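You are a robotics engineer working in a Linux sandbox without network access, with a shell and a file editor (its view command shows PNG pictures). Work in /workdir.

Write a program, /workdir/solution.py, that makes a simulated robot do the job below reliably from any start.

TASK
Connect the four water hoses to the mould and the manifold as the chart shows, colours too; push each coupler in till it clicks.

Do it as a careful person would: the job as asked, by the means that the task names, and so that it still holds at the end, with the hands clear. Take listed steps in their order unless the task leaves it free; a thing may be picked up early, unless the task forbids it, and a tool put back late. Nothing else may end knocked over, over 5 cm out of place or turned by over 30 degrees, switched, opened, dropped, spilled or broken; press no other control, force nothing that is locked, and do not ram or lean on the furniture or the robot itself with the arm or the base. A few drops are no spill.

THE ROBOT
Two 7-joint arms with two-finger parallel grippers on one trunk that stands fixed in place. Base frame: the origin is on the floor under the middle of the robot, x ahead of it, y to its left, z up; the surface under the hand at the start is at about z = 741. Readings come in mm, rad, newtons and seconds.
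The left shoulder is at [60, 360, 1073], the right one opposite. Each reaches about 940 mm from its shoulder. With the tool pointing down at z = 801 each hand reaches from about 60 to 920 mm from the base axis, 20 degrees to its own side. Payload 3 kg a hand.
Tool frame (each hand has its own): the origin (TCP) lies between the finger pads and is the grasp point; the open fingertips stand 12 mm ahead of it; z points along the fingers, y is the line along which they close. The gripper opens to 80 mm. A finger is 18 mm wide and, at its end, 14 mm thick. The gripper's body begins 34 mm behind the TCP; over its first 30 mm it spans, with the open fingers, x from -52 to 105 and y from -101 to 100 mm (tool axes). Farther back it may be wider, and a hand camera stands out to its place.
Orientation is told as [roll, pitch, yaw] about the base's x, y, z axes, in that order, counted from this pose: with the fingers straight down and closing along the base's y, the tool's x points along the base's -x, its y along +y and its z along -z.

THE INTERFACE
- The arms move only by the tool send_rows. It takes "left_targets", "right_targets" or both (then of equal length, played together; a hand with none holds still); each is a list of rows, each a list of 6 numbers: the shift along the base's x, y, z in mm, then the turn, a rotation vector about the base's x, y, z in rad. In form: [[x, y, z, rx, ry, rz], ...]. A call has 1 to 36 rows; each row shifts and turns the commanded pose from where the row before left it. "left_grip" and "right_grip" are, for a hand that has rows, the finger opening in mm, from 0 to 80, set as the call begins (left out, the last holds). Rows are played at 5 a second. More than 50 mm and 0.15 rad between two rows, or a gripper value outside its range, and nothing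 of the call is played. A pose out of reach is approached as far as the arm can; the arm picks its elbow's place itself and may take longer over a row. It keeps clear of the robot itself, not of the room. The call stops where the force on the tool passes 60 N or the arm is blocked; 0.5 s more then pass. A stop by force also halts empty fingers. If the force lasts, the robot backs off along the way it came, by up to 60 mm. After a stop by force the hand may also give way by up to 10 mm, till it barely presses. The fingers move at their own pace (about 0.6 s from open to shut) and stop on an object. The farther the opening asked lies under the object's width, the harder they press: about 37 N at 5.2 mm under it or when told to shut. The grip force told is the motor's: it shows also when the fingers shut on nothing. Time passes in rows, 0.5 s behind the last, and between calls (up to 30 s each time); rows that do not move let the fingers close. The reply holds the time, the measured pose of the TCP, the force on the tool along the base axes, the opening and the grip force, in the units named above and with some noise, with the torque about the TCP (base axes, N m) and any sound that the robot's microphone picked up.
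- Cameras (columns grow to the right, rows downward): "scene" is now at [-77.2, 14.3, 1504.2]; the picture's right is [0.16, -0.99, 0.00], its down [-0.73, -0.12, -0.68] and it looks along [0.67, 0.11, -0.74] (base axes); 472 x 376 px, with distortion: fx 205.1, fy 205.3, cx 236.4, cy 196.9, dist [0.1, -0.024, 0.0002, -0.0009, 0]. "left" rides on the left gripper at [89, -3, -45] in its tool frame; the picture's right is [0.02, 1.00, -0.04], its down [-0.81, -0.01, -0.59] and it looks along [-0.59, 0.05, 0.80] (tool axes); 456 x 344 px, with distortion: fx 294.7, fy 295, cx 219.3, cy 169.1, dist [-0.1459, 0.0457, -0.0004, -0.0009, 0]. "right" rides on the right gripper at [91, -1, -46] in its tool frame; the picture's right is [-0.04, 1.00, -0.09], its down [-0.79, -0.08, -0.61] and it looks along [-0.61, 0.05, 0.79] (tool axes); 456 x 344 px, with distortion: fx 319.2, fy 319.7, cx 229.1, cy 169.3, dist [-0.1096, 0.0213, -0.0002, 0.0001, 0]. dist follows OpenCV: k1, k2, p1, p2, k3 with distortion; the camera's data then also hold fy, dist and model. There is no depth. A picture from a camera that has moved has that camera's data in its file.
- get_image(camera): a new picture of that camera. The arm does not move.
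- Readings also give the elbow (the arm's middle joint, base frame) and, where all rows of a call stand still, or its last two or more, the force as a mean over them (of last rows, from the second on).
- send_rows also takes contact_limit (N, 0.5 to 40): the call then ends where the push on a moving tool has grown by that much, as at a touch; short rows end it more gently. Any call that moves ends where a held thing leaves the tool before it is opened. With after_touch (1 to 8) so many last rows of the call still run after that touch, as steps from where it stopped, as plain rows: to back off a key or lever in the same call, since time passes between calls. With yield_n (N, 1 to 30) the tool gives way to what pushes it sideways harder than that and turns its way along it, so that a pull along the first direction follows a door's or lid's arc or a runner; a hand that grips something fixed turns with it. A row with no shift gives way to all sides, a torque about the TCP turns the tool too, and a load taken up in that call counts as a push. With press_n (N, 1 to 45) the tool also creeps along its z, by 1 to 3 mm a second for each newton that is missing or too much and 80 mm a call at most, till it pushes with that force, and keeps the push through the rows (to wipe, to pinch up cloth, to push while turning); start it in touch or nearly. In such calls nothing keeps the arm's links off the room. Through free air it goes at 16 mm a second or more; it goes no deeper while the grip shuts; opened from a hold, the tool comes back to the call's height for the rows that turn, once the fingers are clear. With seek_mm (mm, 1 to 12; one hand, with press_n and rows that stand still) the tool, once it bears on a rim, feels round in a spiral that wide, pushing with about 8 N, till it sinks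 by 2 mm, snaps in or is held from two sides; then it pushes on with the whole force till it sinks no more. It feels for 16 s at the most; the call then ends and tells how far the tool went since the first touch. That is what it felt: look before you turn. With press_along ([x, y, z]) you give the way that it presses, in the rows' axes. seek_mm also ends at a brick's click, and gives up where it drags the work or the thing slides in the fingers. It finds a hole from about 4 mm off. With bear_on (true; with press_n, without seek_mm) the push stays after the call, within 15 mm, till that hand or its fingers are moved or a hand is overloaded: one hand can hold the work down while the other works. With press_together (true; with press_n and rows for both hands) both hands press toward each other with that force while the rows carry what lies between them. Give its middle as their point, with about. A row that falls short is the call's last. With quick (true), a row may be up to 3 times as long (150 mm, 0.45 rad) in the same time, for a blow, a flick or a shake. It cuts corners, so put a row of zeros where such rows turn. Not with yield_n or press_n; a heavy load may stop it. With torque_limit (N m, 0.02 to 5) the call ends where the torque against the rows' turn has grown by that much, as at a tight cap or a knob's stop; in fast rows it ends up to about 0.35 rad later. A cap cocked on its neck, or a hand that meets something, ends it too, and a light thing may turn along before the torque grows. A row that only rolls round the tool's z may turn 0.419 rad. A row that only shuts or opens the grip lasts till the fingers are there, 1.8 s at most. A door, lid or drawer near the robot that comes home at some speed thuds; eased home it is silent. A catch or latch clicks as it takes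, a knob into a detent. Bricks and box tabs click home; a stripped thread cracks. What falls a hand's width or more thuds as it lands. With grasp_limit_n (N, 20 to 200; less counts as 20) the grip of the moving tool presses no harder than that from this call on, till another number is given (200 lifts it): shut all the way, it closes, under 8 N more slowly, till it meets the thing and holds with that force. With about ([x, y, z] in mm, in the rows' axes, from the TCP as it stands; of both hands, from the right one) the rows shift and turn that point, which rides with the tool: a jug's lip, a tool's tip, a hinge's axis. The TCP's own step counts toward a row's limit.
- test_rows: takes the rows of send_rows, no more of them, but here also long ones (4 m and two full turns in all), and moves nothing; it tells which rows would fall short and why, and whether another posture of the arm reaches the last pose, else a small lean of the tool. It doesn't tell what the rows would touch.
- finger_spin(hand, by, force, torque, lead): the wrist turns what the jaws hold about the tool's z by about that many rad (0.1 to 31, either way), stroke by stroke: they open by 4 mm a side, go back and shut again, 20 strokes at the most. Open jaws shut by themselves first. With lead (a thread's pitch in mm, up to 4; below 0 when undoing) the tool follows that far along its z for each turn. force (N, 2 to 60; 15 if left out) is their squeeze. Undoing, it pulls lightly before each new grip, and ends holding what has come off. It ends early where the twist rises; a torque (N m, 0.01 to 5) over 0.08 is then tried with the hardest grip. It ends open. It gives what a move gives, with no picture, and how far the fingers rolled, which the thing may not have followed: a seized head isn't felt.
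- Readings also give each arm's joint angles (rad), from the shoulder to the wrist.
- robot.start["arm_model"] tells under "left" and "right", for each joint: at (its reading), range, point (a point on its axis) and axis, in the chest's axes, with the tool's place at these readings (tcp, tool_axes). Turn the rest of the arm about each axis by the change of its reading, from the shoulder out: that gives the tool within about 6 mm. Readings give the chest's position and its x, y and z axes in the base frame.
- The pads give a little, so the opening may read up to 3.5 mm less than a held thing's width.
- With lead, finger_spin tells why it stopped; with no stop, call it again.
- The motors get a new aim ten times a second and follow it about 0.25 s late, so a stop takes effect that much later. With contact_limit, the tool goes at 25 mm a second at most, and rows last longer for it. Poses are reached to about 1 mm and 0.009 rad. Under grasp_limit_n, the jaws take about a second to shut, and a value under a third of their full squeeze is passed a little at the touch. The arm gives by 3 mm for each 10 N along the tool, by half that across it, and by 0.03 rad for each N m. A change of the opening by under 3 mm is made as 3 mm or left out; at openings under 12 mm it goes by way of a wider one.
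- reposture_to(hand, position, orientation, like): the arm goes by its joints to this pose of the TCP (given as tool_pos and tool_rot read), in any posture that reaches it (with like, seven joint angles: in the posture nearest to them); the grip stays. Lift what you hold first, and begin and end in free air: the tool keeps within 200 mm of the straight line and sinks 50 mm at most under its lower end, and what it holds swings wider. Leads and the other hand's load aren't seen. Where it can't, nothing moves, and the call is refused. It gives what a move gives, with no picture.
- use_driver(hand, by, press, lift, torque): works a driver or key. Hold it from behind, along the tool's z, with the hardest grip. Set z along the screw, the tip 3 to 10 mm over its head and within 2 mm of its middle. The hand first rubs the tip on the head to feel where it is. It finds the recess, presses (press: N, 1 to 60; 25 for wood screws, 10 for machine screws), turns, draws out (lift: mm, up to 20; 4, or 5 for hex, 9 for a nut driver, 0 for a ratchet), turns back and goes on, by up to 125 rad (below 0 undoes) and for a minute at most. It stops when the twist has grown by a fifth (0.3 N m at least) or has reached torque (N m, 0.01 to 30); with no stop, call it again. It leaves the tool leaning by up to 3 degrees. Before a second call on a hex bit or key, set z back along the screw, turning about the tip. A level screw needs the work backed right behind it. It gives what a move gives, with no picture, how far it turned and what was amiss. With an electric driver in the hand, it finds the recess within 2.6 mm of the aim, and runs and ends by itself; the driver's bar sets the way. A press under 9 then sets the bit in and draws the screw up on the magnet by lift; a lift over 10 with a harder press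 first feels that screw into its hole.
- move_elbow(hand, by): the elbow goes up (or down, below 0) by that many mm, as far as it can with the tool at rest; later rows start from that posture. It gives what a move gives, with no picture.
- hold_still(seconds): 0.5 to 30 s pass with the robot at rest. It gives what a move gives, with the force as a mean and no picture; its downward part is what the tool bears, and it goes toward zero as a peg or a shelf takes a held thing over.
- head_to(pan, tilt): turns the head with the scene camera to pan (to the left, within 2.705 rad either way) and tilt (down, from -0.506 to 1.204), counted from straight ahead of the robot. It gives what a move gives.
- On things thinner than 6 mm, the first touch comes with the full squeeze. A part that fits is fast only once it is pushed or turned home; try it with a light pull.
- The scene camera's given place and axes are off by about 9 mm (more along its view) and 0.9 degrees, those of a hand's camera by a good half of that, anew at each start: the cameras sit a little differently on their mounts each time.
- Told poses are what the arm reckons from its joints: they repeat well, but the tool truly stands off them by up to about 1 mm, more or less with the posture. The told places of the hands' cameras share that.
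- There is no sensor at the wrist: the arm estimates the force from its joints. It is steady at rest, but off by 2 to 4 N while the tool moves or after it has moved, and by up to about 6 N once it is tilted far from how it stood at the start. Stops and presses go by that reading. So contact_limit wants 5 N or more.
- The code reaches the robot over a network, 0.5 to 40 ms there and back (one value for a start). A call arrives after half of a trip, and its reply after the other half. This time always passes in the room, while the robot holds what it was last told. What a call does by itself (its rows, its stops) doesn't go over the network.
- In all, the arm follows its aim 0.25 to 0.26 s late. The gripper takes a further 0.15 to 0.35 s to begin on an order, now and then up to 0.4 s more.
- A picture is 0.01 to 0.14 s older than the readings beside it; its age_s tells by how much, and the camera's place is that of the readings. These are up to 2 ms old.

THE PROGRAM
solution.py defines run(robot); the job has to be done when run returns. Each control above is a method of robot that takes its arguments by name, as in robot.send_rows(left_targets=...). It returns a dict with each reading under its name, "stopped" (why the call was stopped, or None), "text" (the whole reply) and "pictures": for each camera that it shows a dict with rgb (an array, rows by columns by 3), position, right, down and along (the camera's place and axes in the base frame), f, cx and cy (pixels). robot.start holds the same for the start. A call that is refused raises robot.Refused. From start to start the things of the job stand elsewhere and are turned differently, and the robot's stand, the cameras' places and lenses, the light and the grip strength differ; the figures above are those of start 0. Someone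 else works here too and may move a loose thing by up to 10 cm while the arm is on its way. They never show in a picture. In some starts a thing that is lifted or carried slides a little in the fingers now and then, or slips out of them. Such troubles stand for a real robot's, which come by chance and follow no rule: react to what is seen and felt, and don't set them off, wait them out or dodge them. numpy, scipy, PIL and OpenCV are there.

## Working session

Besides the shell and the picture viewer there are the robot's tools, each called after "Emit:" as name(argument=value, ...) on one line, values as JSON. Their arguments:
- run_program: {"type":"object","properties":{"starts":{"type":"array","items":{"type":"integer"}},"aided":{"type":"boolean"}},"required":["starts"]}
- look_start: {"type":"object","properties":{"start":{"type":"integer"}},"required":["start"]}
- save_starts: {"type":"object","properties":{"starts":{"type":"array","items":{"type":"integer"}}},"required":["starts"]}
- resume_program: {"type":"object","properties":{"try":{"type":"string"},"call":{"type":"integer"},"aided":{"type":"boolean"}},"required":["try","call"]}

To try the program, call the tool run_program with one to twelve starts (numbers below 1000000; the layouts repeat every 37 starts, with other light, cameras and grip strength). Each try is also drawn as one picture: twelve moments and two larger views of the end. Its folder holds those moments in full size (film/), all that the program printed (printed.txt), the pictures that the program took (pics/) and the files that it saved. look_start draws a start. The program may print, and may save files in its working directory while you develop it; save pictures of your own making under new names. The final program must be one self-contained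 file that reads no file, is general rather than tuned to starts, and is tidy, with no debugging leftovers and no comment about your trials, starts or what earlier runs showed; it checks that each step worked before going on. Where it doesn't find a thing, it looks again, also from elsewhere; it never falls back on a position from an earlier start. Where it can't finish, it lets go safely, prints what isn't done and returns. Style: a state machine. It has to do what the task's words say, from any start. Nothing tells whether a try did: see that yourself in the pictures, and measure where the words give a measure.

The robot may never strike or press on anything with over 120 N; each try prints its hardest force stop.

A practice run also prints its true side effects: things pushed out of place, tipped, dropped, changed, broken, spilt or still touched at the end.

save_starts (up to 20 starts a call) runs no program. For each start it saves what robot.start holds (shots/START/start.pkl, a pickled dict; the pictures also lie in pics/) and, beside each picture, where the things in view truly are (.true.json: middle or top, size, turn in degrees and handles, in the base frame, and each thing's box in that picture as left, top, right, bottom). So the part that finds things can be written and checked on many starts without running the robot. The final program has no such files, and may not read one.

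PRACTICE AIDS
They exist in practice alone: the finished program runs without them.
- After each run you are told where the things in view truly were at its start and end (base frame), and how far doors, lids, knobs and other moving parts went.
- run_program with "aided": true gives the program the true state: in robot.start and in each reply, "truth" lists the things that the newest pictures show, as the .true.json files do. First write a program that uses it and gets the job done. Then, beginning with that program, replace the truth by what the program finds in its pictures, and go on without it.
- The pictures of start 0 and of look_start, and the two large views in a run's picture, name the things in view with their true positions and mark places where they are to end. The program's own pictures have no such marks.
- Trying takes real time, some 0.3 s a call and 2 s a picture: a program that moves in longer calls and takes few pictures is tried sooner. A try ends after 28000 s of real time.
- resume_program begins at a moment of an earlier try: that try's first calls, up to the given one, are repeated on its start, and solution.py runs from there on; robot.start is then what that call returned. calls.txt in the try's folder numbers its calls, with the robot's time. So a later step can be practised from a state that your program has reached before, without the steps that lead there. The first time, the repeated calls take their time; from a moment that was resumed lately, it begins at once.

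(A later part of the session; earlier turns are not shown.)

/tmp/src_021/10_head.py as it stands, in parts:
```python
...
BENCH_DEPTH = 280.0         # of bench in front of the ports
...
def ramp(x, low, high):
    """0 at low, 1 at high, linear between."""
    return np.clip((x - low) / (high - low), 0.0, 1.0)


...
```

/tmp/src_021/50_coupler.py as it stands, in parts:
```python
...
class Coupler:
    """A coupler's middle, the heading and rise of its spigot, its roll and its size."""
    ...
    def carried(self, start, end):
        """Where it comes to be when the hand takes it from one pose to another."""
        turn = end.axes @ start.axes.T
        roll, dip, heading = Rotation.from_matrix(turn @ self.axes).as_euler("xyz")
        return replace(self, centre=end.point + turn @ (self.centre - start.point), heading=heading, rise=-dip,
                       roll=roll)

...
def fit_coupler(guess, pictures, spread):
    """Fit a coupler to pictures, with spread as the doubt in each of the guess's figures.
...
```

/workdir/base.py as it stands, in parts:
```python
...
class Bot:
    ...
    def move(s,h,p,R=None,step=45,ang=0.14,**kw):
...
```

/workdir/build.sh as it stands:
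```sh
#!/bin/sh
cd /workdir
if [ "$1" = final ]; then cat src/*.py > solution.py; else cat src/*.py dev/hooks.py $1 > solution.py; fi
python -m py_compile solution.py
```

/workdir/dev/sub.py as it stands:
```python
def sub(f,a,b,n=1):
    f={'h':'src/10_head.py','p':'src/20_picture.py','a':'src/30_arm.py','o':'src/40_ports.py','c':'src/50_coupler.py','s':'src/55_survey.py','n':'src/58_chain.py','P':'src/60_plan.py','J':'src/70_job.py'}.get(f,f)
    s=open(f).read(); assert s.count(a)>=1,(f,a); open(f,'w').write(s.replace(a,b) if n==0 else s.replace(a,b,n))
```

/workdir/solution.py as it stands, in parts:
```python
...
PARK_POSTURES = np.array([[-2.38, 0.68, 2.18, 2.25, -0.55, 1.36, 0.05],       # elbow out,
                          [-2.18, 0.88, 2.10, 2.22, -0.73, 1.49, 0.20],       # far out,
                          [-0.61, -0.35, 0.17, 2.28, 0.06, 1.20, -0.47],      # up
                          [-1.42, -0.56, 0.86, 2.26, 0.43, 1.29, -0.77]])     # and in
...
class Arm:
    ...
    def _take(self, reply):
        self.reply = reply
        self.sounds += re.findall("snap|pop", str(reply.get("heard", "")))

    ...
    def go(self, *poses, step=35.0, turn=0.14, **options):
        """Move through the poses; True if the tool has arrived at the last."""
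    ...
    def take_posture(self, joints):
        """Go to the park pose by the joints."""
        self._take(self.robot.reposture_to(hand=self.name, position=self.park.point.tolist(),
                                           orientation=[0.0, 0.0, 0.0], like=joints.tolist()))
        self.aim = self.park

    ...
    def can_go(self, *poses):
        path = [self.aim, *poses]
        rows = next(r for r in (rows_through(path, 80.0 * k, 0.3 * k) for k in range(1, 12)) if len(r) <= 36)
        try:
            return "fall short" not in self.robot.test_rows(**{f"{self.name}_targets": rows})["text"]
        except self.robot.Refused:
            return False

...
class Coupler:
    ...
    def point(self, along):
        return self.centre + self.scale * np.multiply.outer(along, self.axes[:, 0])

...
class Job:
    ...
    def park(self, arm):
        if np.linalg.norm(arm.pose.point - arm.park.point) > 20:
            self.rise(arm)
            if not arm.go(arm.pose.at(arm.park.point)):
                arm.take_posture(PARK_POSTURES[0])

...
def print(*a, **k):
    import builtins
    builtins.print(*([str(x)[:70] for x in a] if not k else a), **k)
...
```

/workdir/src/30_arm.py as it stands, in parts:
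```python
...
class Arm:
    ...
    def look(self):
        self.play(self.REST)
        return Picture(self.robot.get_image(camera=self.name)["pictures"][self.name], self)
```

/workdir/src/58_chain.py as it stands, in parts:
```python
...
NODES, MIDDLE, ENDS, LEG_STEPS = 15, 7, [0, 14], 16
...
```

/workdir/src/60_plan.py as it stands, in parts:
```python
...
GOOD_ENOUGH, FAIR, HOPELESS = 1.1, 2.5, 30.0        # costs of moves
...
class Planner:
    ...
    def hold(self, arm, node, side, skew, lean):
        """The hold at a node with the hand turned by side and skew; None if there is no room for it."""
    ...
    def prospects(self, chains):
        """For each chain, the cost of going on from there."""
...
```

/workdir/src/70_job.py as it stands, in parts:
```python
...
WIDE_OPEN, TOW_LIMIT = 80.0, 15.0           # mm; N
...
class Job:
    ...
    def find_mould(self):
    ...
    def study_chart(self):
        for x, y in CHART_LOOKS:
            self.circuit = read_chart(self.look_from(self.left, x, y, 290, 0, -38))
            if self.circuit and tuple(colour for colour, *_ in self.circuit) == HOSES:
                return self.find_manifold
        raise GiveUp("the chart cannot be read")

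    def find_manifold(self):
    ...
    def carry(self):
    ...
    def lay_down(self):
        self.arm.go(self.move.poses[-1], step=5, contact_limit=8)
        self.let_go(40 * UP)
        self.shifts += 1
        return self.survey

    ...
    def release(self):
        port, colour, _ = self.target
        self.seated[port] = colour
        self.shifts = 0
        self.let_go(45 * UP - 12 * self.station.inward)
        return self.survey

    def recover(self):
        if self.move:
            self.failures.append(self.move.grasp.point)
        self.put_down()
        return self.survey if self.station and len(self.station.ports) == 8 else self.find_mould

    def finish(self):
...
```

```bash
cd /workdir && python dev/ll.py 022; cat src/20_picture.py src/40_ports.py src/45_chart.py
```

```text
022_start117 #0Lbla^7 #1Lred~0:2.9/50 #2Lred>6 #3Rred>R #4Lblu>4 #5Rblu>S #6Rbla^7 #7Lbla>5 #8Lbla>2 #9Lbla>3 #10Lbla>1 END moves 11 setbacks 0 seated 8
022_start126 #0Lblu>4 #1Rblu>S #2Lred~14:1.6/50 #3Lred>6 #4Rred>R TEST: TEST: TEST: #5Rbla^7:1.6 #6Rbla>5 #7Lbla>2 #8Lbla^7 #9Lbla>3 #10Lbla>1 END moves 11 setbacks 0 seated 8
022_start131 #0Lbla^7:1.7 #1Rred>R #2Rred>6 #3Lblu>4 #4Rblu>S PUSH_AT_COLLAR #5Rbla^7 #6Lbla>5 #7Lbla>2 #8Lbla>3 #9Lbla>1 END moves 10 setbacks 0 seated 8
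022_start134 #0Rblu>S:2.3 #1Lblu>4 #2Lbla^7:2.5 #3Rred~0/25 #4Rred>R #5Lred>6 #6Lbla^7 #7Lbla>5 #8Lbla>2 #9Lbla>3 #10Lbla>1 END moves 11 setbacks 0 seated 8
022_start74 #0Rblu~6:2.6/50 #1Rred>R #2Lred>6 #3Lblu>4 #4Rblu~6:5.4 #5Rblu>S #6Rbla^7 #7Lbla>5 #8Lbla>2 #9Lbla^7 #10Lbla>3 #11Lbla>1 END moves 12 setbacks 0 seated 8
022_start75 #0Lblu>4 #1Rblu>S #2Rbla^7 #3Rred>R #4Lred>6 #5Rbla^7 #6Lbla>5 #7Lbla>2 #8Lbla^7 #9Lbla>3 #10Lbla>1 END moves 11 setbacks 0 seated 8
022_start83 #0Rblu~3:2.5/25 #1Rblu>4 #2Rblu>S #3Lred>6 #4Rred>R #5Rbla^7 #6Lbla>5 #7Lbla>2 #8Lbla>3 #9Lbla>1 END moves 10 setbacks 0 seated 8
022_start86 #0Rred~0/25 #1Rblu>S #2Lblu>4 #3Rred>R #4Lred>6 #5Rbla^7:1.7 #6Lbla>5 #7Lbla>2 #8Lbla^7 #9Lbla>3 #10Lbla>1 END moves 11 setbacks 0 seated 8
022_start90 #0Rblu>S #1Lblu>4 #2Rred>R #3Lred>6 #4Rbla^7 #5Lbla>5 #6Lbla>2 #7Lbla^7 #8Lbla>3 #9Lbla>1 END moves 10 setbacks 0 seated 8
022_start92 #0Rred>R #1Rred>6 #2Lblu~0:1.6 #3Rblu>S #4Rblu>4 #5Rbla^7:1.8/25 #6Rbla>5 #7Lbla>2 #8Lbla>3 #9Lbla>1 END moves 10 setbacks 0 seated 8
022_start95 #0Lred~14:2.0/50 #1Lbla^7:2.9 #2Lblu~14:2.9/50 #3Lblu>4 #4Rblu>S #5Rred~0 #6Rred>R #7Lred>6 #8Rbla^7 #9Lbla>5 #10Lbla>2 #11Lbla>3 #12Lbla>1 END moves 13 setbacks 0 seated 8
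022_start96 #0Rblu~2:2.8/25 #1Rblu>S #2Lblu>4 #3Rred>R #4Lred>6 ![287 choose it found no way there; nothing moved') [-236.9] #5Lbla^7:2.5 #6Rbla^7:1.7 #7Lbla>5 #8Lbla>2 #9Lbla>3 #10Lbla>1 END moves 11 setbacks 1 seated 8
# ---------------------------------------------------------------- pictures

class Picture:
    """A hand camera's picture with its lens, its place and its colour maps."""

    def __init__(self, data, arm):
        self.arm = arm
        self.told_centre = np.array(data["position"], float)
        u, _, vt = np.linalg.svd(np.array([data["right"], data["down"], data["along"]], float))
        self.told_axes = u @ vt
        self.focal = np.array([data["f"], data.get("fy", data["f"])])
        self.middle = np.array([data["cx"], data["cy"]])
        self.dist = np.array(data.get("dist", np.zeros(5)), float)
        self.opening = arm.width
        raw = np.asarray(data["rgb"], np.float32) + 1
        self.size = np.array(raw.shape[1::-1])
        cast = np.median((raw / raw.mean(2, keepdims=True))[::4, ::4].reshape(-1, 3), axis=0)
        self.rgb = raw / cast
        self.grey = self.rgb.mean(2)
        self.maps = self._colour_maps()

    def _colour_maps(self):
        smooth = cv2.GaussianBlur(self.rgb, (0, 0), 0.6)
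        hue = cv2.cvtColor(smooth, cv2.COLOR_RGB2HSV)[..., 0]
        hue = np.where(hue > 300, hue - 360, hue)
        vivid = np.ptp(smooth, axis=2) / (smooth.max(2) + 12)
        maps = {"brass": ramp(vivid, 0.2, 0.42) * ramp(hue, 14, 24) * ramp(hue, 80, 62),
                "red": ramp(vivid, 0.25, 0.5) * ramp(hue, 24, 14),
                "blue": ramp(vivid, 0.2, 0.42) * ramp(hue, 175, 195) * ramp(hue, 275, 255)}
        span = 2 * int(16 * self.focal[0] / max(self.told_centre[2] - ROUGH_BENCH_Z, 90)) + 1
        around = cv2.morphologyEx(cv2.GaussianBlur(self.grey, (0, 0), 1), cv2.MORPH_CLOSE, np.ones((span, span)))
        maps["black"] = ramp(smooth.max(2) / around, 0.62, 0.42) * ramp(sum(maps.values()), 1, 0)
        return maps

    @property
    def centre(self):
        return self.told_centre + self.arm.mount_error[:3] @ self.told_axes

    @property
    def axes(self):
        return cv2.Rodrigues(self.arm.mount_error[3:])[0] @ self.told_axes

    def tool_frame(self):
        """The TCP and the tool's axes (as columns) when the picture was taken."""
        axes = self.told_axes.T @ self.arm.camera_axes
        return self.told_centre - axes @ self.arm.camera_place, axes

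    def project(self, points):
        local = (np.asarray(points, float) - self.centre) @ self.axes.T
        depth = np.maximum(local[..., 2], 1.0)
        x, y = np.clip(local[..., 0] / depth, -1.3, 1.3), np.clip(local[..., 1] / depth, -1.0, 1.0)
        k1, k2, p1, p2, k3 = self.dist
        r2 = x * x + y * y
        radial = 1 + r2 * (k1 + r2 * (k2 + r2 * k3))
        bent = np.stack([x * radial + 2 * p1 * x * y + p2 * (r2 + 2 * x * x),
                         y * radial + 2 * p2 * x * y + p1 * (r2 + 2 * y * y)], -1)
        return bent * self.focal + self.middle

    def rays(self, pixels):
        lens = np.array([[self.focal[0], 0, self.middle[0]], [0, self.focal[1], self.middle[1]], [0, 0, 1]])
        flat = cv2.undistortPoints(np.asarray(pixels, float).reshape(-1, 1, 2), lens, self.dist)[:, 0]
        return unit(np.c_[flat, np.ones(len(flat))] @ self.axes)

    def on_level(self, pixels, z):
        rays = self.rays(pixels)
        return self.centre + rays * (z - self.centre[2]) / rays[:, 2:]

    def shows(self, points, margin=0):
        pixels = self.project(points)
        return np.all((pixels >= margin) & (pixels <= self.size - 1 - margin), axis=-1)

    def sample(self, image, points):
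        """The image's values at a two-dimensional array of points in space."""
        return cv2.remap(image, self.project(points).astype(np.float32), None, cv2.INTER_LINEAR,
                         borderMode=cv2.BORDER_REPLICATE)

    def cover(self, solids):
        """1 where one of the convex solids, each given by its corners, lies in the picture."""
        mask = np.zeros(self.grey.shape, np.float32)
        for corners in solids:
            outline = np.concatenate([corners, (corners[:, None] + corners[None]).reshape(-1, 3) / 2])
            cv2.fillConvexPoly(mask, cv2.convexHull(self.project(outline).round().astype(np.int32)), 1.0)
        return mask

    def finger_cover(self):
        tcp, axes = self.tool_frame()
        gap = self.opening / 2
        parts = [box_corners((-10, 10), (gap - 1, gap + 16), (-10, 13)),
                 box_corners((-12, 12), (gap + 5, gap + 28), (-34, -6))]
        return self.cover([tcp + (part * [1, side, 1]) @ axes.T for part in parts for side in (1, -1)])


def box_corners(xs, ys, zs):
    return np.array(list(itertools.product(xs, ys, zs)), float)


def plane_grid(origin, across, down, columns, rows):
    """Points origin + column * across + row * down, as an array of rows by columns."""
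    return origin + np.asarray(columns)[None, :, None] * across + np.asarray(rows)[:, None, None] * down


def blob_centres(weight, least_area):
    _, _, stats, centres = cv2.connectedComponentsWithStats((weight > 0.5).astype(np.uint8))
    return centres[1:][stats[1:, cv2.CC_STAT_AREA] >= least_area]


def widened(mask, pixels):
    return cv2.distanceTransform((~mask).astype(np.uint8), cv2.DIST_L2, 5) <= pixels


def mean_under(image, mask):
    """The image's mean under the mask, for each place of the mask's corner."""
    return cv2.matchTemplate(image, (mask / mask.sum()).astype(np.float32), cv2.TM_CCORR)


def peaks(score, least, size):
    """(row, column) of the local maxima over least, the highest first."""
    found = np.argwhere((score >= ndimage.maximum_filter(score, size)) & (score > least))
    kept = []
    for place in sorted(found, key=lambda p: -score[tuple(p)]):
        if all(np.abs(place - other).max() > size / 2 for other in kept):
            kept.append(place)
    return kept


# ---------------------------------------------------------------- ports

def find_port_row(picture):
    """Rough places of six brass sockets in an evenly spaced row, from left to right, or None."""
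    blobs = blob_centres(cv2.morphologyEx(picture.maps["brass"], cv2.MORPH_CLOSE, np.ones((3, 3))), 20)
    if len(blobs) < 6:
        return None
    points = picture.on_level(blobs, ROUGH_BENCH_Z + PORT_HEIGHT)
    best, best_miss = None, 7.0
    for left, right in itertools.permutations(points, 2):
        span = left - right
        if span[1] > abs(span[0]) and abs(np.linalg.norm(span) / (5 * PORT_SPACING) - 1) < 0.18:
            row = np.linspace(left, right, 6)
            miss = np.linalg.norm(row[:, None] - points, axis=2).min(1).max()
            if miss < best_miss:
                best, best_miss = row, miss
    return best


def find_sockets(picture, middle, left, half_width):
    """Brass rings round a hole in the upright plane through middle, the clearest first."""
    columns, rows = np.arange(-half_width - 9, half_width + 9.1, 0.5), np.arange(-27, 27.1, 0.5)
    grid = plane_grid(middle, left, UP, columns, rows)
    brass = picture.sample(picture.maps["brass"], grid) * picture.shows(grid)
    shine = brass * picture.sample(picture.grey, grid)
    radius = np.hypot(*np.meshgrid(*[np.arange(-9, 9.1, 0.5)] * 2))
    ring, hole = (radius > 6) & (radius < 8.6), radius < 4
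    score = mean_under(brass, ring) * (1 - mean_under(shine, hole) / (mean_under(shine, ring) + 1))
    return [grid[row + 18, column + 18] for row, column in peaks(score, 0.4, 50)]


def locate_hole(picture, guess, left):
    """The pixel of a port's centre, about which its face is symmetric, or None."""
    sockets = find_sockets(picture, guess, left, 16) if picture.shows(guess, 8) else []
    if not sockets:
        return None
    angles = np.arange(32) * np.pi / 16
    rings = np.arange(3, 7.1, 0.4)[:, None, None] * (np.outer(np.cos(angles), left) + np.outer(np.sin(angles), UP))

    def colours(shift):
        pixels = picture.project(sockets[0] + shift[0] * left + shift[1] * UP + rings)
        return np.stack([ndimage.map_coordinates(picture.rgb[..., k], [pixels[..., 1], pixels[..., 0]], order=1,
                                                 output=float) for k in range(3)], -1)

    def asymmetry(shift):
        seen = colours(shift)
        return (seen[:, :16] - seen[:, 16:]).ravel()

    fit = least_squares(asymmetry, np.zeros(2), loss="soft_l1", f_scale=8, max_nfev=25)
    contrast = colours(fit.x).mean(1).std(0).mean() + 1
    if np.sqrt(np.mean(fit.fun ** 2)) > 0.7 * contrast or np.linalg.norm(fit.x) > 4:
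        return None
    return picture.project(sockets[0] + fit.x[0] * left + fit.x[1] * UP)


def adjust(points, sightings, arms):
    """Fit the ports' places and the cameras' mount errors to (picture, port index, pixel) sightings."""
    spread = np.tile([5.0, 5.0, 5.0, 0.01, 0.01, 0.01], len(arms))
    count = len(spread)

    def misses(x):
        for arm, error in zip(arms, x[:count].reshape(-1, 6)):
            arm.mount_error = error.copy()
        places = x[count:].reshape(-1, 3)
        seen = [picture.project(places[index]) - pixel for picture, index, pixel in sightings]
        off_row = Station(places).local(places)[:, [0, 2]] - [0, PORT_HEIGHT]
        return np.r_[np.ravel(seen) / 0.25, x[:count] / spread, (places - points).ravel() / 30, off_row.ravel() / 0.3]

    start = np.r_[np.ravel([arm.mount_error for arm in arms]), points.ravel()]
    fit = least_squares(misses, start, loss="soft_l1", f_scale=1.5, max_nfev=30,
                        x_scale=np.r_[spread, np.full(points.size, 5.0)])
    pixel_misses = np.linalg.norm(misses(fit.x)[:2 * len(sightings)].reshape(-1, 2), axis=1) * 0.25
    return fit.x[count:].reshape(-1, 3), pixel_misses


def label_colour(picture, port, left):
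    """'blue' or 'red' if such a label is over the port, else None."""
    patch = plane_grid(port + LABEL_RISE * UP, left, UP, np.arange(-22, 23), np.arange(-5, 6))
    share = {colour: picture.sample(picture.maps[colour], patch).mean() for colour in ("blue", "red")}
    colour = max(share, key=share.get)
    return colour if share[colour] > 0.25 else None


class Station:
    """The ports, and their frame: x into the mould, y to the left, z up from the bench."""

    def __init__(self, ports):
        self.ports = ports
        self.left = unit(at_height(np.linspace(1, -1, 6) @ ports[:6], 0.0))
        self.inward = np.cross(self.left, UP)
        self.heading = heading_of(self.inward)
        self.axes = np.array([self.inward, self.left, UP])
        self.origin = ports[:6].mean(0) - PORT_HEIGHT * UP
        self.port_ys = self.local(ports)[:, 1]

    @property
    def bench_z(self):
        return self.origin[2]

    def local(self, points):
        return (np.asarray(points, float) - self.origin) @ self.axes.T

    def world(self, points):
        return self.origin + np.asarray(points, float) @ self.axes

    def flat(self, points):
        """Points as seen from above: x + iy."""
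        return self.local(points) @ [1, 1j, 0]

    def spot(self, place, height):
        return self.world([place.real, place.imag, height])

    def seated_coupler(self, port, colour="", gap=0.0):
        """A coupler in the port, gap mm short of its seat."""
        return Coupler(colour, self.ports[port] - (HEX_FRONT + gap) * self.inward, self.heading)

    def boxes(self, seated=()):
        """The mould, the manifold, its feed pipes and the ports, each as its local x, y and z ranges."""
        mould, manifold = self.port_ys[:6], self.port_ys[6:]
        boxes = [((8, 128), (mould.min() - 48, mould.max() + 48), (0, 120)),
                 ((8, 96), (manifold.min() - 32, manifold.max() + 32), (0, 84))]
        boxes += [((40, 136), (y - 10, y + 10), (0, 132)) for y in manifold]
        boxes += [((-48 if port in seated else 0, 20), (y - 10, y + 10), (42, 62))
                  for port, y in enumerate(self.port_ys)]
        return np.array(boxes, float)

    def cover(self, picture, seated):
        """1 where these parts hide the bench in the picture."""
        return picture.cover([self.world(box_corners(*box)) for box in self.boxes(seated) + [-2, 2]])

    def room(self, points, seated):
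        """How far the points keep from these parts, from what lies under them and from the chart behind."""
        boxes = np.r_[self.boxes(seated), [((CHART_DEPTH, 999), (-CHART_SPAN, CHART_SPAN), (0, 290))]]
        boxes[:, 2, 0] = -99
        local = self.local(points).reshape(-1, 1, 3)
        return np.maximum(boxes[..., 0] - local, local - boxes[..., 1]).max(2).min()


# ---------------------------------------------------------------- chart

def find_chart_dots(picture):
    """The chart's row of eight dots from left to right, in space but at any scale, or None."""
    blobs = blob_centres(picture.maps["brass"], 12)
    if len(blobs) < 8:
        return None
    rays = picture.rays(blobs)
    best, best_miss = None, 0.12
    for left, right in itertools.permutations(rays, 2):
        along = (rays - left) @ (right - left) / np.sum((right - left) ** 2)
        on_line = (np.abs(rays @ unit(np.cross(left, right))) < 0.007) & (along > -0.01) & (along < 1.01)
        if on_line.sum() != 8 or left[1] < right[1]:
            continue
        row = rays[on_line][np.argsort(along[on_line])]
        # The mould's six dots are evenly spaced, which tells how the chart is turned.
        equations = np.concatenate([np.cross(ray, np.eye(3)) @ np.c_[np.eye(3), k * np.eye(3)]
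                                    for k, ray in enumerate(row[:6])])
        first, pitch = np.linalg.svd(equations)[2][-1].reshape(2, 3)
        first, pitch = np.array([first, pitch]) * 400 / (first @ row[0])
        places = [np.linalg.lstsq(np.c_[ray, -pitch], first, rcond=None)[0][1] for ray in row]
        miss = np.abs(places[:6] - np.arange(6)).max()
        if miss < best_miss and places[7] < 11:
            best, best_miss = picture.centre + first + np.outer(places, pitch), miss
    return best


def read_chart(picture):
    """The chart's arcs as (colour, port, port), or None; ports 6 and 7 are supply and return."""
    dots = find_chart_dots(picture)
    if dots is None:
        return None
    across = (dots[5] - dots[0]) / 5
    places = (dots - dots[0]) @ across / (across @ across)
    forward = unit(np.cross(across, UP)) * np.linalg.norm(across)
    depths, leans = (v.reshape(-1, 1) for v in np.meshgrid(np.arange(0.5, 3.3, 0.035), np.arange(0, 31, 3) * DEG))
    down = (np.cos(leans) * np.cross(unit(across), forward) + np.sin(leans) * forward)[:, None]
    angles = np.linspace(0.2, np.pi - 0.2, 40)
    light = np.log(cv2.GaussianBlur(picture.rgb, (0, 0), 0.6))

    def along_arcs(a, b, outward):
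        drop = 0.12 + (depths + outward) * np.sin(angles)
        run = (places[a] + places[b]) / 2 - ((places[b] - places[a]) / 2 + outward) * np.cos(angles)
        return picture.sample(light, dots[0] + run[:, None] * across + drop[..., None] * down)

    drawn = {}
    for a, b in itertools.combinations(range(8), 2):
        ink = np.minimum(along_arcs(a, b, -0.17), along_arcs(a, b, 0.17)) - along_arcs(a, b, 0.0)
        tint = (ink[..., 0] - ink[..., 2]) / np.maximum(ink.max(2), 0.05)
        for colour, fits in zip(COLOURS, (tint > 0.25, tint < -0.25, np.abs(tint) <= 0.25)):
            drawn[colour, a, b] = (ramp(ink[..., 1], 0.1, 0.3) * fits).mean(1).max()

    clearest = sorted(drawn, key=drawn.get, reverse=True)[:20]
    circuits = [links for links in itertools.combinations(clearest, 4)
                if len({port for link in links for port in link[1:]}) == 8]
    circuit = max(circuits, key=lambda links: sum(map(drawn.get, links)), default=None)
    return sorted(circuit) if circuit and min(map(drawn.get, circuit)) > 0.8 else None
```

```bash
cd /workdir && cp solution.py /tmp/sol_022.py && cp -r src /tmp/src_022; grep -n -B8 -A8 "no way" runs/022_start96/log.txt | cut -c1-200; awk '$1>=283 && $1<=305' runs/022_start96/joints.txt; grep "test:" runs/022_start126/log.txt | cut -c1-220
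```

```text
35-244 choose t=437 cpu0 left red node 0 anchor 7 port 5 cost 0.5 lean 25 skew 0 route [-213   15]@96 [-213   19]@96 [-130 -120]@0 [-130 -120]@0
36-    fit red[-213.4   17.2    8.5] h95.9 r0.0 ro0 s1.000 -> red[-214.    17.2    9. ] h96.3 r-2.8 ro0 s0.997 q0.95
37-247 take_coupler t=451 cpu0 w 18.8
38-    fit red[-126.4 -120.5   87.8] h0.2 r-0.2 ro0 s0.997 -> red[-126.4 -119.9   87.8] h0.6 r-0.3 ro1 s0.997 q0.99
39-262 line_up t=470 cpu0 at [ -34.3 -120.2   59.3] pitch 25.2 F [ 0.  -0.8 -0.1] w 18.8
40-    call 270 stopped=it sank and bears again, or is held from two sides heard=snap F=[-1.0, 0.3, 0.3] at [ -15.9 -119.6   59.1] w=18.8
41-274 survey t=500 cpu2 3:-1.9/0.94 6:-0.4/0.92 5:-1.6/0.99 7:-0.1/1.00
42-    ease -0.16 -0.23 -0.79 0.45
43:287 choose RAISED Refused('it found no way there; nothing moved') [-236.9  406.8  399.8]
44-289 recover t=494 cpu0 
45-289 survey t=537 cpu2 3:-1.6/0.94 6:0.1/0.92 5:-1.4/0.99 7:0.2/0.99
46-    ease -0.16 -0.22 -0.79 0.45
47-302 choose t=566 cpu19 left black node 7 anchor None port None cost 2.5 lean 0 skew 0 route [-232  106]@287 [-190  106]@287 [-130  320]@269 [-70 320]@269 [-70 320]@269 [-192  320]@269 [-245  320]@2
48-    hose [-228.5  107.5    5.9] [-1.  -0.3  3.1]
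49-305 take_hose t=584 cpu0 w 6.4
50-332 survey t=654 cpu2 3:-1.2/0.94 6:0.2/0.92 5:-1.1/0.99 7:0.4/0.99
51-    ease -0.20 -0.88 -0.74 -0.04
283 send r -1.529 0.876 1.728 2.054 -1.18 0.93 -2.531 | 684.1 -401.0 1120.1 | -0.6 0.1 -0.1 | 79.8
285 send r -1.183 0.618 1.751 2.101 -1.122 0.927 -2.091 | 631.3 -153.6 1119.8 | 0.0 0.1 -0.7 | 79.8
286 send r -1.187 0.621 1.754 2.103 -1.122 0.925 -2.093 | 630.9 -153.6 1119.9 | 0.6 0.3 -0.5 | 79.8
288 send r -2.286 1.361 2.103 2.536 -1.175 1.18 -2.812 | 470.1 -540.0 1129.2 | 0.1 2.1 0.0 | 79.8
290 send l -1.677 0.974 1.789 2.098 -1.227 0.991 -2.573 | 659.2 468.7 1120.2 | -0.7 0.4 -0.6 | 80.0
291 send l -1.681 0.976 1.789 2.101 -1.23 0.988 -2.571 | 659.0 468.7 1120.1 | -0.7 -0.1 -1.1 | 80.0
293 send l -1.136 0.632 1.758 2.091 -1.15 0.991 -1.997 | 623.5 138.1 1120.0 | -0.8 0.0 0.3 | 80.0
294 send l -1.136 0.632 1.759 2.093 -1.152 0.99 -1.998 | 623.1 137.6 1120.0 | -0.9 -0.5 0.4 | 80.0
296 send l -2.26 1.396 2.114 2.532 -1.222 1.237 -2.733 | 469.3 541.2 1130.1 | 0.4 -0.7 -0.3 | 80.0
297 send r -1.503 0.967 1.758 2.044 -1.264 1.018 -2.498 | 684.3 -401.1 1120.7 | -1.0 1.0 -0.4 | 79.8
298 send r -1.506 0.969 1.759 2.047 -1.265 1.012 -2.498 | 683.8 -401.4 1120.6 | -0.6 0.7 0.0 | 79.8
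300 send r -1.141 0.733 1.766 2.089 -1.225 1.025 -2.054 | 632.1 -154.0 1119.3 | -1.1 -1.1 1.2 | 79.8
301 send r -1.143 0.735 1.766 2.091 -1.225 1.025 -2.054 | 631.7 -153.0 1119.4 | -1.4 -0.4 1.5 | 79.8
303 send r -2.246 1.429 2.108 2.529 -1.216 1.25 -2.787 | 469.2 -539.8 1130.3 | 0.5 1.9 -0.6 | 79.8
304 repo l -1.391 -0.538 0.833 2.262 0.407 1.285 -0.756 | 469.9 540.4 1130.2 | -0.7 0.0 0.9 | 80.0
    test: right hand would fall short: row 16, 17, 18, 19, 20 (row 16: the arm would meet the robot's body; short by 42.0 mm and 0.0 rad; another posture of the arm reach
    test: right hand would fall short: row 16, 17, 18, 19, 20 (row 16: the arm would meet the robot's body; short by 42.0 mm and 0.0 rad; another posture of the arm reach
    test: right hand would fall short: row 16, 17, 18, 19, 20 (row 16: the arm would meet the robot's body; short by 42.0 mm and 0.0 rad; another posture of the arm reach
```

```bash
cd /workdir && cat src/50_coupler.py src/55_survey.py
```

```text
# ---------------------------------------------------------------- couplers

@dataclass(eq=False)
class Coupler:
    """A coupler's middle, the heading and rise of its spigot, its roll and its size."""
    colour: str
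    centre: np.ndarray
    heading: float
    rise: float = 0.0
    roll: float = 0.0
    scale: float = 1.0

    # Ferrule, collar, band, nut and spigot: number of sides, 1 for brass, profile as (along, radius).
    PARTS = ((12, 0, ((TAIL, 5.3), (HEX_REAR, 5.3))),
             (6, 1, ((HEX_REAR, 8.0), (BAND_REAR, 9.8))),
             (6, 0, ((BAND_REAR, 10.4), (BAND_FRONT, 10.4))),
             (6, 1, ((BAND_FRONT, 9.8), (HEX_FRONT - 0.9, 9.8), (HEX_FRONT, 8.9))),
             (16, 1, ((HEX_FRONT, 4.3), (TIP - 1, 4.3), (TIP, 3.3))))

    @property
    def axes(self):
        return Rotation.from_euler("xyz", [self.roll, -self.rise, self.heading]).as_matrix()

    def point(self, along):
        return self.centre + self.scale * np.multiply.outer(along, self.axes[:, 0])

    def carried(self, start, end):
        """Where it comes to be when the hand takes it from one pose to another."""
        turn = end.axes @ start.axes.T
        roll, dip, heading = Rotation.from_matrix(turn @ self.axes).as_euler("xyz")
        return replace(self, centre=end.point + turn @ (self.centre - start.point), heading=heading, rise=-dip,
                       roll=roll)

    def varied(self, change):
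        """Changed by (forward, leftward, up, heading, rise, roll, scale)."""
        shift = change[0] * direction(self.heading) + change[1] * direction(self.heading + np.pi / 2) + change[2] * UP
        return Coupler(self.colour, self.centre + shift, *(change[3:] + [self.heading, self.rise, self.roll, self.scale]))

    def brass(self, picture, pixels, blur):
        """How much of its brass is to be seen at the picture's pixels."""
        axes = self.axes * self.scale
        viewer = (picture.centre - self.centre) @ axes[:, 0]
        image = np.zeros(len(pixels))
        far_first = sorted(self.PARTS, key=lambda part: -max(part[2][0][0] - viewer, viewer - part[2][-1][0]))
        for sides, brass, profile in far_first:
            angles = np.arange(sides * len(profile)) * 2 * np.pi / sides
            along, radius = np.repeat(profile, sides, axis=0).T
            corners = np.c_[along, radius * np.cos(angles), radius * np.sin(angles)]
            edges = ConvexHull(picture.project(self.centre + corners @ axes.T), qhull_options="QJ").equations
            inside = ramp((edges[:, :2] @ pixels.T + edges[:, 2:]).max(0), 1.6 * blur, -1.6 * blur)
            image += inside * (brass - image)
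        return image


def coupler_view(picture, coupler, blur, play):
    """(picture, pixels, brass seen) round a coupler that may be play mm off, without fingers and other things."""
    outline = coupler.centre + box_corners((TAIL, TIP + 16), (-22, 22), (-14, 14)) @ coupler.axes.T
    near = picture.cover([outline]) > 0.5
    own = np.zeros(near.shape, bool)
    own[near] = coupler.brass(picture, np.argwhere(near)[:, ::-1], 1.0) > 0.5
    reach = play * picture.focal[0] / np.linalg.norm(coupler.centre - picture.centre)
    other_brass = ndimage.binary_opening((picture.maps["brass"] > 0.5) & ~widened(own, reach), iterations=2)
    hoses = sum(picture.maps[colour] for colour in ("red", "blue") if colour != coupler.colour)
    usable = near & (picture.finger_cover() + hoses < 0.5) & ~widened(other_brass, reach + 2 * blur)
    rows, columns = np.argwhere(usable[::2, ::2]).T * 2
    return picture, np.c_[columns, rows], cv2.GaussianBlur(picture.maps["brass"], (0, 0), blur)[rows, columns]


def fit_coupler(guess, pictures, spread):
    """Fit a coupler to pictures, with spread as the doubt in each of the guess's figures.

    Returns it with how well it matches the worst picture, from 0 to 1.
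    """
    spread, change, coupler = np.asarray(spread, float), np.zeros(7), guess
    for blur, play in ((3.5, 4.5), (1.3, 2.0)):
        views = [coupler_view(picture, coupler, blur, play) for picture in pictures]

        def misses(x):
            trial = guess.varied(x * spread)
            return np.concatenate([x] + [trial.brass(picture, pixels, blur) - seen for picture, pixels, seen in views])

        change = least_squares(misses, change, max_nfev=12, ftol=1e-3).x
        coupler = guess.varied(change * spread)
    drawn = [(coupler.brass(picture, pixels, blur), seen) for picture, pixels, seen in views]
    return coupler, min(np.minimum(*pair).sum() / (np.maximum(*pair).sum() + 5) for pair in drawn)


def find_couplers(picture, z, hidden):
    """(score, coupler) for the couplers that lie level at height z, outside the hidden pixels."""
    brass = picture.maps["brass"] * (1 - hidden)
    stride = max(1, round(1.6 * picture.focal[0] / (picture.centre[2] - z)))
    pixels = np.argwhere(brass[::stride, ::stride] > 0.6)[:, ::-1] * stride
    if len(pixels) == 0:
        return []
    centres = picture.on_level(pixels[::len(pixels) // 4000 + 1], z)
    headings = np.arange(48) * np.pi / 24

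    def share(image, alongs, acrosses):
        offsets = box_corners(alongs, acrosses, [0])
        turned = np.concatenate([Rotation.from_euler("z", heading).apply(offsets) for heading in headings])
        return picture.sample(image, centres[:, None] + turned).reshape(len(centres), len(headings), -1).mean(2)

    shape = (0.3 * share(brass, (-3, 3, 9), (-6, 0, 6)) + 0.3 * share(brass, (14, 18, 22), (-2, 2))
             - 0.25 * share(brass, (15.5, 22), (-8.5, 8.5)) - 0.15 * share(brass, (-2, 7), (-13, 13))
             - 0.2 * share(brass, (-11, 30), (-2, 2)))
    scores = np.array([shape + 0.3 * share(picture.maps[colour], (-13, -9), (-5, 0, 5))
                       + 0.1 * share(picture.maps[colour], (-35, -40, -45), [0]) for colour in COLOURS])
    found = []
    for place in np.argsort(-scores.max((0, 2))):
        colour, heading = np.unravel_index(scores[:, place].argmax(), (len(COLOURS), len(headings)))
        score = scores[colour, place, heading]
        if score > 0.55 and all(np.linalg.norm(centres[place] - other.centre) > 15 for _, other in found):
            found.append((score, Coupler(COLOURS[colour], centres[place], headings[heading])))
    return found


# ---------------------------------------------------------------- the bench

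@dataclass(eq=False)
class Hose:
    """A hose with its path from the first coupler's tail to the second's."""
    path: np.ndarray
    couplers: list
    in_sight: list          # the couplers that were seen lying loose
    anchor: int = None      # the port in which the second coupler sits
    burdens: list = None    # the loose hoses that lie on it

    def __post_init__(self):
        self.path = resampled(self.path, round(length_of(self.path) / LINK) + 1)

    @property
    def colour(self):
        return self.couplers[0].colour

    def outline(self, beyond=-1.0, from_share=0.0):
        """Points within a hose's radius of its surface; only those so far beyond a share of its length."""
        count = len(self.path)
        kept = np.abs(np.arange(count) - from_share * (count - 1)) * LINK > beyond
        body = np.r_[box_corners((HEX_REAR, -3, HEX_FRONT), (-6, 6), [0]), [(TIP - 4, 0, 0)]]
        return np.concatenate([self.path[kept]] + [coupler.centre + body @ coupler.axes.T
                                                   for coupler, keep in zip(self.couplers, kept[[0, -1]]) if keep])


def length_of(path):
    return np.linalg.norm(np.diff(path, axis=0), axis=1).sum()


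def resampled(path, count):
    """So many evenly spaced points along the path."""
    along = np.r_[0, np.cumsum(np.linalg.norm(np.diff(path, axis=0), axis=1))]
    return np.stack([np.interp(np.linspace(0, along[-1], count), along, column) for column in path.T], axis=1)


def joined(one, other, length):
    """(misfit, path) of a hose of about this length that was traced from both its ends."""
    gaps = np.linalg.norm((one[:, None] - other)[..., :2], axis=2)
    lengths = LINK * np.add.outer(np.arange(len(one)), np.arange(len(other))) + gaps
    opposed = unit(np.gradient(one, axis=0)) @ unit(np.gradient(other, axis=0)).T
    misfit = gaps + 0.5 * np.abs(lengths - length) + 25 * (1 + opposed)
    first, second = np.unravel_index(misfit.argmin(), misfit.shape)
    return misfit.min(), np.r_[one[:first + 1], other[second::-1]]


def prolonged(path, length):
    """The path, carried straight on till it is this long."""
    ahead = direction(heading_of(path[-1] - path[-4]))
    return np.r_[path, [path[-1] + max(length - length_of(path), 1.0) * ahead]]


def locate_hose(pictures, colour, piece, bench_z):
    """The shift that brings a short piece of hose to where the pictures show it, or None."""
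    across = unit(np.cross(UP, piece[-1] - piece[0]))
    lowest = bench_z + HOSE_RADIUS - piece[:, 2].mean()
    shifts = plane_grid(np.zeros(3), across, UP, np.arange(-14, 15), np.arange(max(lowest, -30), 30)).reshape(-1, 3)
    score = np.min([picture.sample(cv2.GaussianBlur(picture.maps[colour], (0, 0), 3.5), piece + shifts[:, None]).mean(1)
                    for picture in pictures], axis=0)
    return shifts[score.argmax()] if score.max() > 0.5 else None


def seat_gap(pictures, station, port, colour):
    """How far a coupler of this colour stands out from its seat in the port, and how clearly it shows (0 to 1)."""
    gaps = np.arange(-3, 15, 0.25)
    top = station.ports[port] + 7.5 * UP - HEX_FRONT * station.inward
    picture = max(pictures, key=lambda picture: unit(picture.centre - top)[2])

    def share(name, rear, front):
        strips = [plane_grid(top + aside * station.left, station.inward, -station.inward,
                             np.arange(rear, front, 0.5), gaps) for aside in (-5, 0, 5)]
        return np.mean([picture.sample(picture.maps[name], strip).mean(1) for strip in strips], axis=0)

    score = (share("brass", BAND_FRONT, BAND_FRONT + 10) + share(colour, BAND_REAR + 2, BAND_FRONT - 2)
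             - share("brass", BAND_REAR + 2, BAND_FRONT - 2)) / 2
    return gaps[score > score.max() - 0.03].mean(), score.max()


class Bench:
    """The couplers and hoses that pictures taken from above show."""

    def __init__(self, pictures, station, seated):
        self.station, self.views, found = station, [], []
        for picture in pictures:
            hidden = np.maximum(station.cover(picture, seated), cv2.dilate(picture.finger_cover(), np.ones((15, 15))))
            clear = np.pad(1 - hidden[2:-2, 2:-2], 2)
            inks = {colour: cv2.GaussianBlur(picture.maps[colour], (0, 0), 1.3) for colour in COLOURS}
            self.views.append((picture, {colour: np.dstack([ink * clear, clear]) for colour, ink in inks.items()}))
            found += [(score - np.linalg.norm((coupler.centre - picture.centre)[:2]) / 1500, coupler)
                      for score, coupler in find_couplers(picture, station.bench_z + HEX_FLAT, hidden)
                      if -BENCH_DEPTH - 40 < station.flat(coupler.centre).real < 2 * CHART_DEPTH]

        self.couplers = []
        for _, coupler in sorted(found, key=lambda entry: -entry[0]):
            known = [other.colour for other in self.couplers] + list(seated.values())
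            if known.count(coupler.colour) < 2 * HOSES.count(coupler.colour) and not any(
                    self._same(coupler, other) for other in self.couplers):
                self.couplers.append(coupler)

    @staticmethod
    def _same(one, other):
        alike = one.colour == other.colour and abs(wrap(one.heading - other.heading)) < 20 * DEG
        return np.linalg.norm(one.centre - other.centre) < (17 if alike else 14)

    def ink(self, colour, points):
        """How well the pictures that see these points agree that a hose of this colour is there."""
        total = np.zeros((len(points), 2))
        for picture, layers in self.views:
            if np.linalg.norm((points[0] - picture.centre)[:2]) < 480:
                total += picture.sample(layers[colour], points[None])[0]
        return total[:, 0] / np.maximum(total[:, 1], 0.5)

    def trace(self, coupler):
        """Follow a hose through space from its coupler as far as it is seen; points every LINK mm."""
        turns, climbs = (v.ravel() for v in np.meshgrid(np.arange(-24, 25, 4) * DEG, (0.0, -3.0, 3.0)))
        effort = 0.4 + 2.5 * turns ** 2 + 0.01 * np.abs(climbs)
        lowest = self.station.bench_z + HOSE_RADIUS
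        paths, headings, scores = coupler.point(TAIL)[None, None], np.array([coupler.heading + np.pi]), np.zeros(1)
        best, best_score = None, -np.inf
        for count in range(int(1.1 * HOSE_LENGTHS[coupler.colour] / LINK)):
            parent, choice = np.divmod(np.arange(len(paths) * len(turns)), len(turns))
            ahead = headings[parent] + turns[choice]
            points = paths[parent, -1] + np.c_[LINK * np.cos(ahead), LINK * np.sin(ahead), climbs[choice]]
            points[:, 2] = np.maximum(points[:, 2], lowest)
            fresh = np.linalg.norm(paths[:, :-4] - paths[:, -1:], axis=2).min(1, initial=99) > 6
            total = (scores[parent] + self.ink(coupler.colour, points) * fresh[parent] - effort[choice]
                     - (points[:, 2] - lowest) / 1500)
            order = np.argsort(-total)[:2000]
            cells = np.c_[points[order] // 3, ahead[order] // (10 * DEG)]
            kept = order[np.sort(np.unique(cells, axis=0, return_index=True)[1])[:250]]
            paths = np.concatenate([paths[parent[kept]], points[kept, None]], axis=1)
            headings, scores = ahead[kept], total[kept]
            if scores[0] > best_score or count < 4:
                best, best_score = paths[0], scores[0]
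            elif scores[0] < best_score - 3:
                break
        return best

    def lies_under(self, hose, other):
        """Whether the hose is hidden where the other one crosses it."""
        path = resampled(hose.path, 200)
        crossing = path[KDTree(resampled(other.path, 200)[:, :2]).query(path[:, :2])[0] < 5]
        return other is not hose and len(crossing) > 0 and self.ink(hose.colour, crossing).min() < 0.6

    def connected_hose(self, colour, ports):
        couplers = [self.station.seated_coupler(port, colour) for port in ports]
        return Hose(joined(*map(self.trace, couplers), HOSE_LENGTHS[colour])[1], couplers, [])

    def loose_hoses(self, colour, anchors, free_hoses):
        """The hoses of one colour: one from each of the anchor ports, and so many that lie free."""
        loose = [coupler for coupler in self.couplers if coupler.colour == colour]
        ports = {self.station.seated_coupler(port, colour): port for port in anchors}
        traces = {coupler: self.trace(coupler) for coupler in [*loose, *ports]}
        joins = {(one, other): joined(traces[one], traces[other], HOSE_LENGTHS[colour])
                 for one, other in itertools.permutations(traces, 2)}
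        count = len(anchors)
        padded = loose + [None] * (count + 2 * free_hoses - len(loose))
        pairings = [list(zip(order, ports)) + list(zip(order[count::2], order[count + 1::2]))
                    for order in itertools.permutations(padded)]
        for pair in min(pairings, key=lambda pairs: sum(joins[pair][0] if pair in joins else 70 for pair in pairs)):
            one, other = pair
            if pair in joins:
                path = joins[pair][1]
            elif one or other:
                other = one or other
                path = prolonged(traces[other], HOSE_LENGTHS[colour])[::-1]
                heading = heading_of(path[0] - path[1])
                one = Coupler(colour, path[0] - TAIL * direction(heading), heading)
            else:
                continue
            yield Hose(path, [one, other], [coupler for coupler in (one, other) if coupler in loose], ports.get(other))
```

```bash
cd /workdir && cat > /tmp/e.py <<'E'
import sys; sys.path.insert(0,'dev')
from sub import sub
sub('h','''The robot finds the ports, calibrates both hand cameras on their holes and reads
the chart.  Then it works through the couplers: survey the bench, pick a coupler
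up, measure how it sits in the fingers, push it in till it snaps, let go.
Lengths are in mm and angles in rad, in the base frame unless said otherwise.
''','''The robot finds the ports, calibrates both hand cameras on their holes and reads the chart.  Then it surveys the
bench before each move.  It plugs in a coupler that it can take, or else first lays a hose so that it can.

The states of the machine, which is the class Job at the end of this file:

    find_mould -> study_chart -> find_manifold -> survey
    survey     -> choose | grip_in_port | finish
    choose     -> take_coupler | take_hose -> carry
    carry      -> lay_down -> survey
    carry      -> line_up -> push_in -> (push_home -> (push_at_collar)) -> release -> survey
    any state  -> recover -> survey, if its step did not work

Lengths are in mm and angles in rad, in the base frame unless said otherwise.  A depth is counted from the ports
toward the robot.
''')
sub('h','ROUGH_BENCH_Z = 741.0       # only aims the first look','ROUGH_BENCH_Z = 741.0       # for looking and passing over; the true height is measured')
sub('a','''        """Go to the park pose by the joints."""
        self._take(self.robot.reposture_to(hand=self.name, position=self.park.point.tolist(),
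                                           orientation=[0.0, 0.0, 0.0], like=joints.tolist()))
        self.aim = self.park
''','''        """Go to the park pose by the joints; False if the robot finds no way there."""
        for _ in range(3):
            with suppress(self.robot.Refused):
                self._take(self.robot.reposture_to(hand=self.name, position=self.park.point.tolist(),
                                                   orientation=[0.0, 0.0, 0.0], like=joints.tolist()))
                self.aim = self.park
                return True
        return False
''')
sub('h','from dataclasses import','from contextlib import suppress\nfrom dataclasses import')
sub('J','''        arm.take_posture(PARK_POSTURES[np.minimum(ease, 0.3).argmax()])
        return arm.can_go(*poses)
''','''        return arm.take_posture(PARK_POSTURES[np.minimum(ease, 0.3).argmax()]) and arm.can_go(*poses)
''')
sub('J','''            if self.sounds[-1:] == ["snap"]:
                return self.release
''','''            if self.has_snapped:
                return self.release
''')
sub('J','except (Setback, self.robot.Refused) as trouble:','except (Setback, self.robot.Refused, ValueError) as trouble:')
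sub('P','[0, -1]]','ENDS]',0)
E
python /tmp/e.py; ./build.sh final; awk 'length>120{print FILENAME": "FNR": "$0}' src/*.py; python -m pyflakes solution.py 2>&1 | head; grep -n "ENDS" src/60_plan.py | cut -c1-150; python - <<'E'
import ast,re,collections
src=open('/workdir/solution.py').read()
words=collections.Counter(re.findall(r'[A-Za-z_]\w*',src))
t=ast.parse(src); names=set()
for n in ast.walk(t):
    if isinstance(n,(ast.FunctionDef,ast.ClassDef)): names.add(n.name)
    if isinstance(n,ast.Name) and isinstance(n.ctx,ast.Store): names.add(n.id)
    if isinstance(n,ast.Attribute) and isinstance(n.ctx,ast.Store): names.add(n.attr)
    if isinstance(n,ast.arg): names.add(n.arg)
print([n for n in names if words[n]<2])
for f in ast.walk(t):
    if isinstance(f,ast.FunctionDef):
        st={n.id for n in ast.walk(f) if isinstance(n,ast.Name) and isinstance(n.ctx,ast.Store)}|{a.arg for a in f.args.args}
        ld={n.id for n in ast.walk(f) if isinstance(n,ast.Name) and isinstance(n.ctx,ast.Load)}
        u=st-ld-{'_','self'}
        if u: print(f.name,u)
E
```

```text
src/30_arm.py: 84:         miss = np.c_[(pose.point - tcp) / 1000, (Rotation.from_matrix(pose.axes) * (turn * self.tool).inv()).as_rotvec()]
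src/50_coupler.py: 37:         return Coupler(self.colour, self.centre + shift, *(change[3:] + [self.heading, self.rise, self.roll, self.scale]))
src/60_plan.py: 249:         return (of_ends * trailing).sum(1) + 2 * kink + overhang + crowding + HOPELESS * self.overstretched(history, held)
src/60_plan.py: 337:                  + (self.prospects(results) if to_plug else ramp(gaps.min(1), 150, 0) + np.ptp(ends.real, axis=1) / 300))
src/70_job.py: 320:         coupler, match = fit_coupler(self.held[0].carried(self.held[1], pose), [picture], (3, 1, 3, 0.02, 0.02, 0.3, 0.001))
python3.13: No module named pyflakes
111:        self.seen_ends = [node for node, coupler in zip(ENDS, hose.couplers) if coupler in hose.in_sight]
172:        coupler, piece, cost = dict(zip(ENDS, self.hose.couplers)).get(node), None, 0.7 * abs(skew)
223:        margin = min(10 + 0.2 * np.abs(self.chain[ENDS] - chain[0]).min(), 30)
231:        ends, ys = history[..., ENDS], self.station.port_ys
240:        trailing = np.abs(held[:, None] - ENDS) > 3
327:        shape -= shape[ENDS].mean()
333:        ends, gaps = results[:, ENDS], gaps_to(self.obstacles, results)
336:                 + ramp(gaps[:, ENDS].min(1), 55, 10) + 0.5 * ramp(gaps.min(1), 30, 5)
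342:                landing, goal = result[ENDS].mean(), result[node]
377:                   if not is_inside(arch, self.chain[ENDS]).any()]
['__post_init__']
```

```bash
cd /workdir && cat > /tmp/e.py <<'E'
import sys; sys.path.insert(0,'dev')
from sub import sub
sub('a','''        miss = np.c_[(pose.point - tcp) / 1000, (Rotation.from_matrix(pose.axes) * (turn * self.tool).inv()).as_rotvec()]
''','''        twist = Rotation.from_matrix(pose.axes) * (turn * self.tool).inv()
        miss = np.c_[(pose.point - tcp) / 1000, twist.as_rotvec()]
''')
sub('c','''        return Coupler(self.colour, self.centre + shift, *(change[3:] + [self.heading, self.rise, self.roll, self.scale]))
''','''        heading, rise, roll, scale = change[3:] + [self.heading, self.rise, self.roll, self.scale]
        return Coupler(self.colour, self.centre + shift, heading, rise, roll, scale)
''')
sub('P','''        return (of_ends * trailing).sum(1) + 2 * kink + overhang + crowding + HOPELESS * self.overstretched(history, held)

    def overstretched(self, history, held):
''','''        return ((of_ends * trailing).sum(1) + 2 * kink + overhang + crowding
                + HOPELESS * self.overstretched(history, held))

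    def overstretched(self, history, held):
        """For each chain, whether it would pull at its seated coupler."""
''')
sub('P','''        costs = (base_cost + 3 * ramp(splayed, BENCH_DEPTH - 45, BENCH_DEPTH)
                 + ramp(gaps[:, ENDS].min(1), 55, 10) + 0.5 * ramp(gaps.min(1), 30, 5)
                 + (self.prospects(results) if to_plug else ramp(gaps.min(1), 150, 0) + np.ptp(ends.real, axis=1) / 300))
''','''        costs = (base_cost + 3 * ramp(splayed, BENCH_DEPTH - 45, BENCH_DEPTH)
                 + ramp(gaps[:, ENDS].min(1), 55, 10) + 0.5 * ramp(gaps.min(1), 30, 5))
        costs += self.prospects(results) if to_plug else ramp(gaps.min(1), 150, 0) + np.ptp(ends.real, axis=1) / 300
''')
sub('J','''        picture = arm.look()
        pose = arm.pose
        coupler, match = fit_coupler(self.held[0].carried(self.held[1], pose), [picture], (3, 1, 3, 0.02, 0.02, 0.3, 0.001))
''','''        coupler, grasp = self.held
        picture = arm.look()
        pose = arm.pose
        coupler, match = fit_coupler(coupler.carried(grasp, pose), [picture], HELD_SPREAD)
''')
sub('J','[high, arm.look()], (4, 4, 6, 0.15, 0.1, 0.2, 0.02))','[high, arm.look()], LYING_SPREAD)')
sub('J','''WIDE_OPEN, TOW_LIMIT''','''LYING_SPREAD, HELD_SPREAD = (4, 4, 6, 0.15, 0.1, 0.2, 0.02), (3, 1, 3, 0.02, 0.02, 0.3, 0.001)    # see fit_coupler
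WIDE_OPEN, TOW_LIMIT''')
sub('J','''    def find_mould(self):
''','''    def find_mould(self):
        """Look for the mould's row of six ports, and measure them."""
''')
sub('J','''    def study_chart(self):
''','''    def study_chart(self):
        """Read which colour is to join which ports."""
''')
sub('J','''    def find_manifold(self):
''','''    def find_manifold(self):
        """Look for the supply and the return port under their blue and red labels, and measure them."""
''')
sub('J','''    def carry(self):
''','''    def carry(self):
        """Follow the route, as long as nothing pulls and the fingers keep their hold."""
''')
sub('J','''    def lay_down(self):
''','''    def lay_down(self):
        """Lower the hose to the bench and let go."""
''')
sub('J','''    def release(self):
''','''    def release(self):
        """Let go of the coupler that is home."""
''')
sub('J','''    def recover(self):
''','''    def recover(self):
        """Put down what is held and begin anew with a look."""
''')
sub('J','''    def finish(self):
''','''    def finish(self):
        """Take the hands clear and tell what is not done."""
''')
E
python /tmp/e.py; ./build.sh; awk 'length>120{print FILENAME": "FNR": "$0}' src/*.py
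```

```text
(no output)
```

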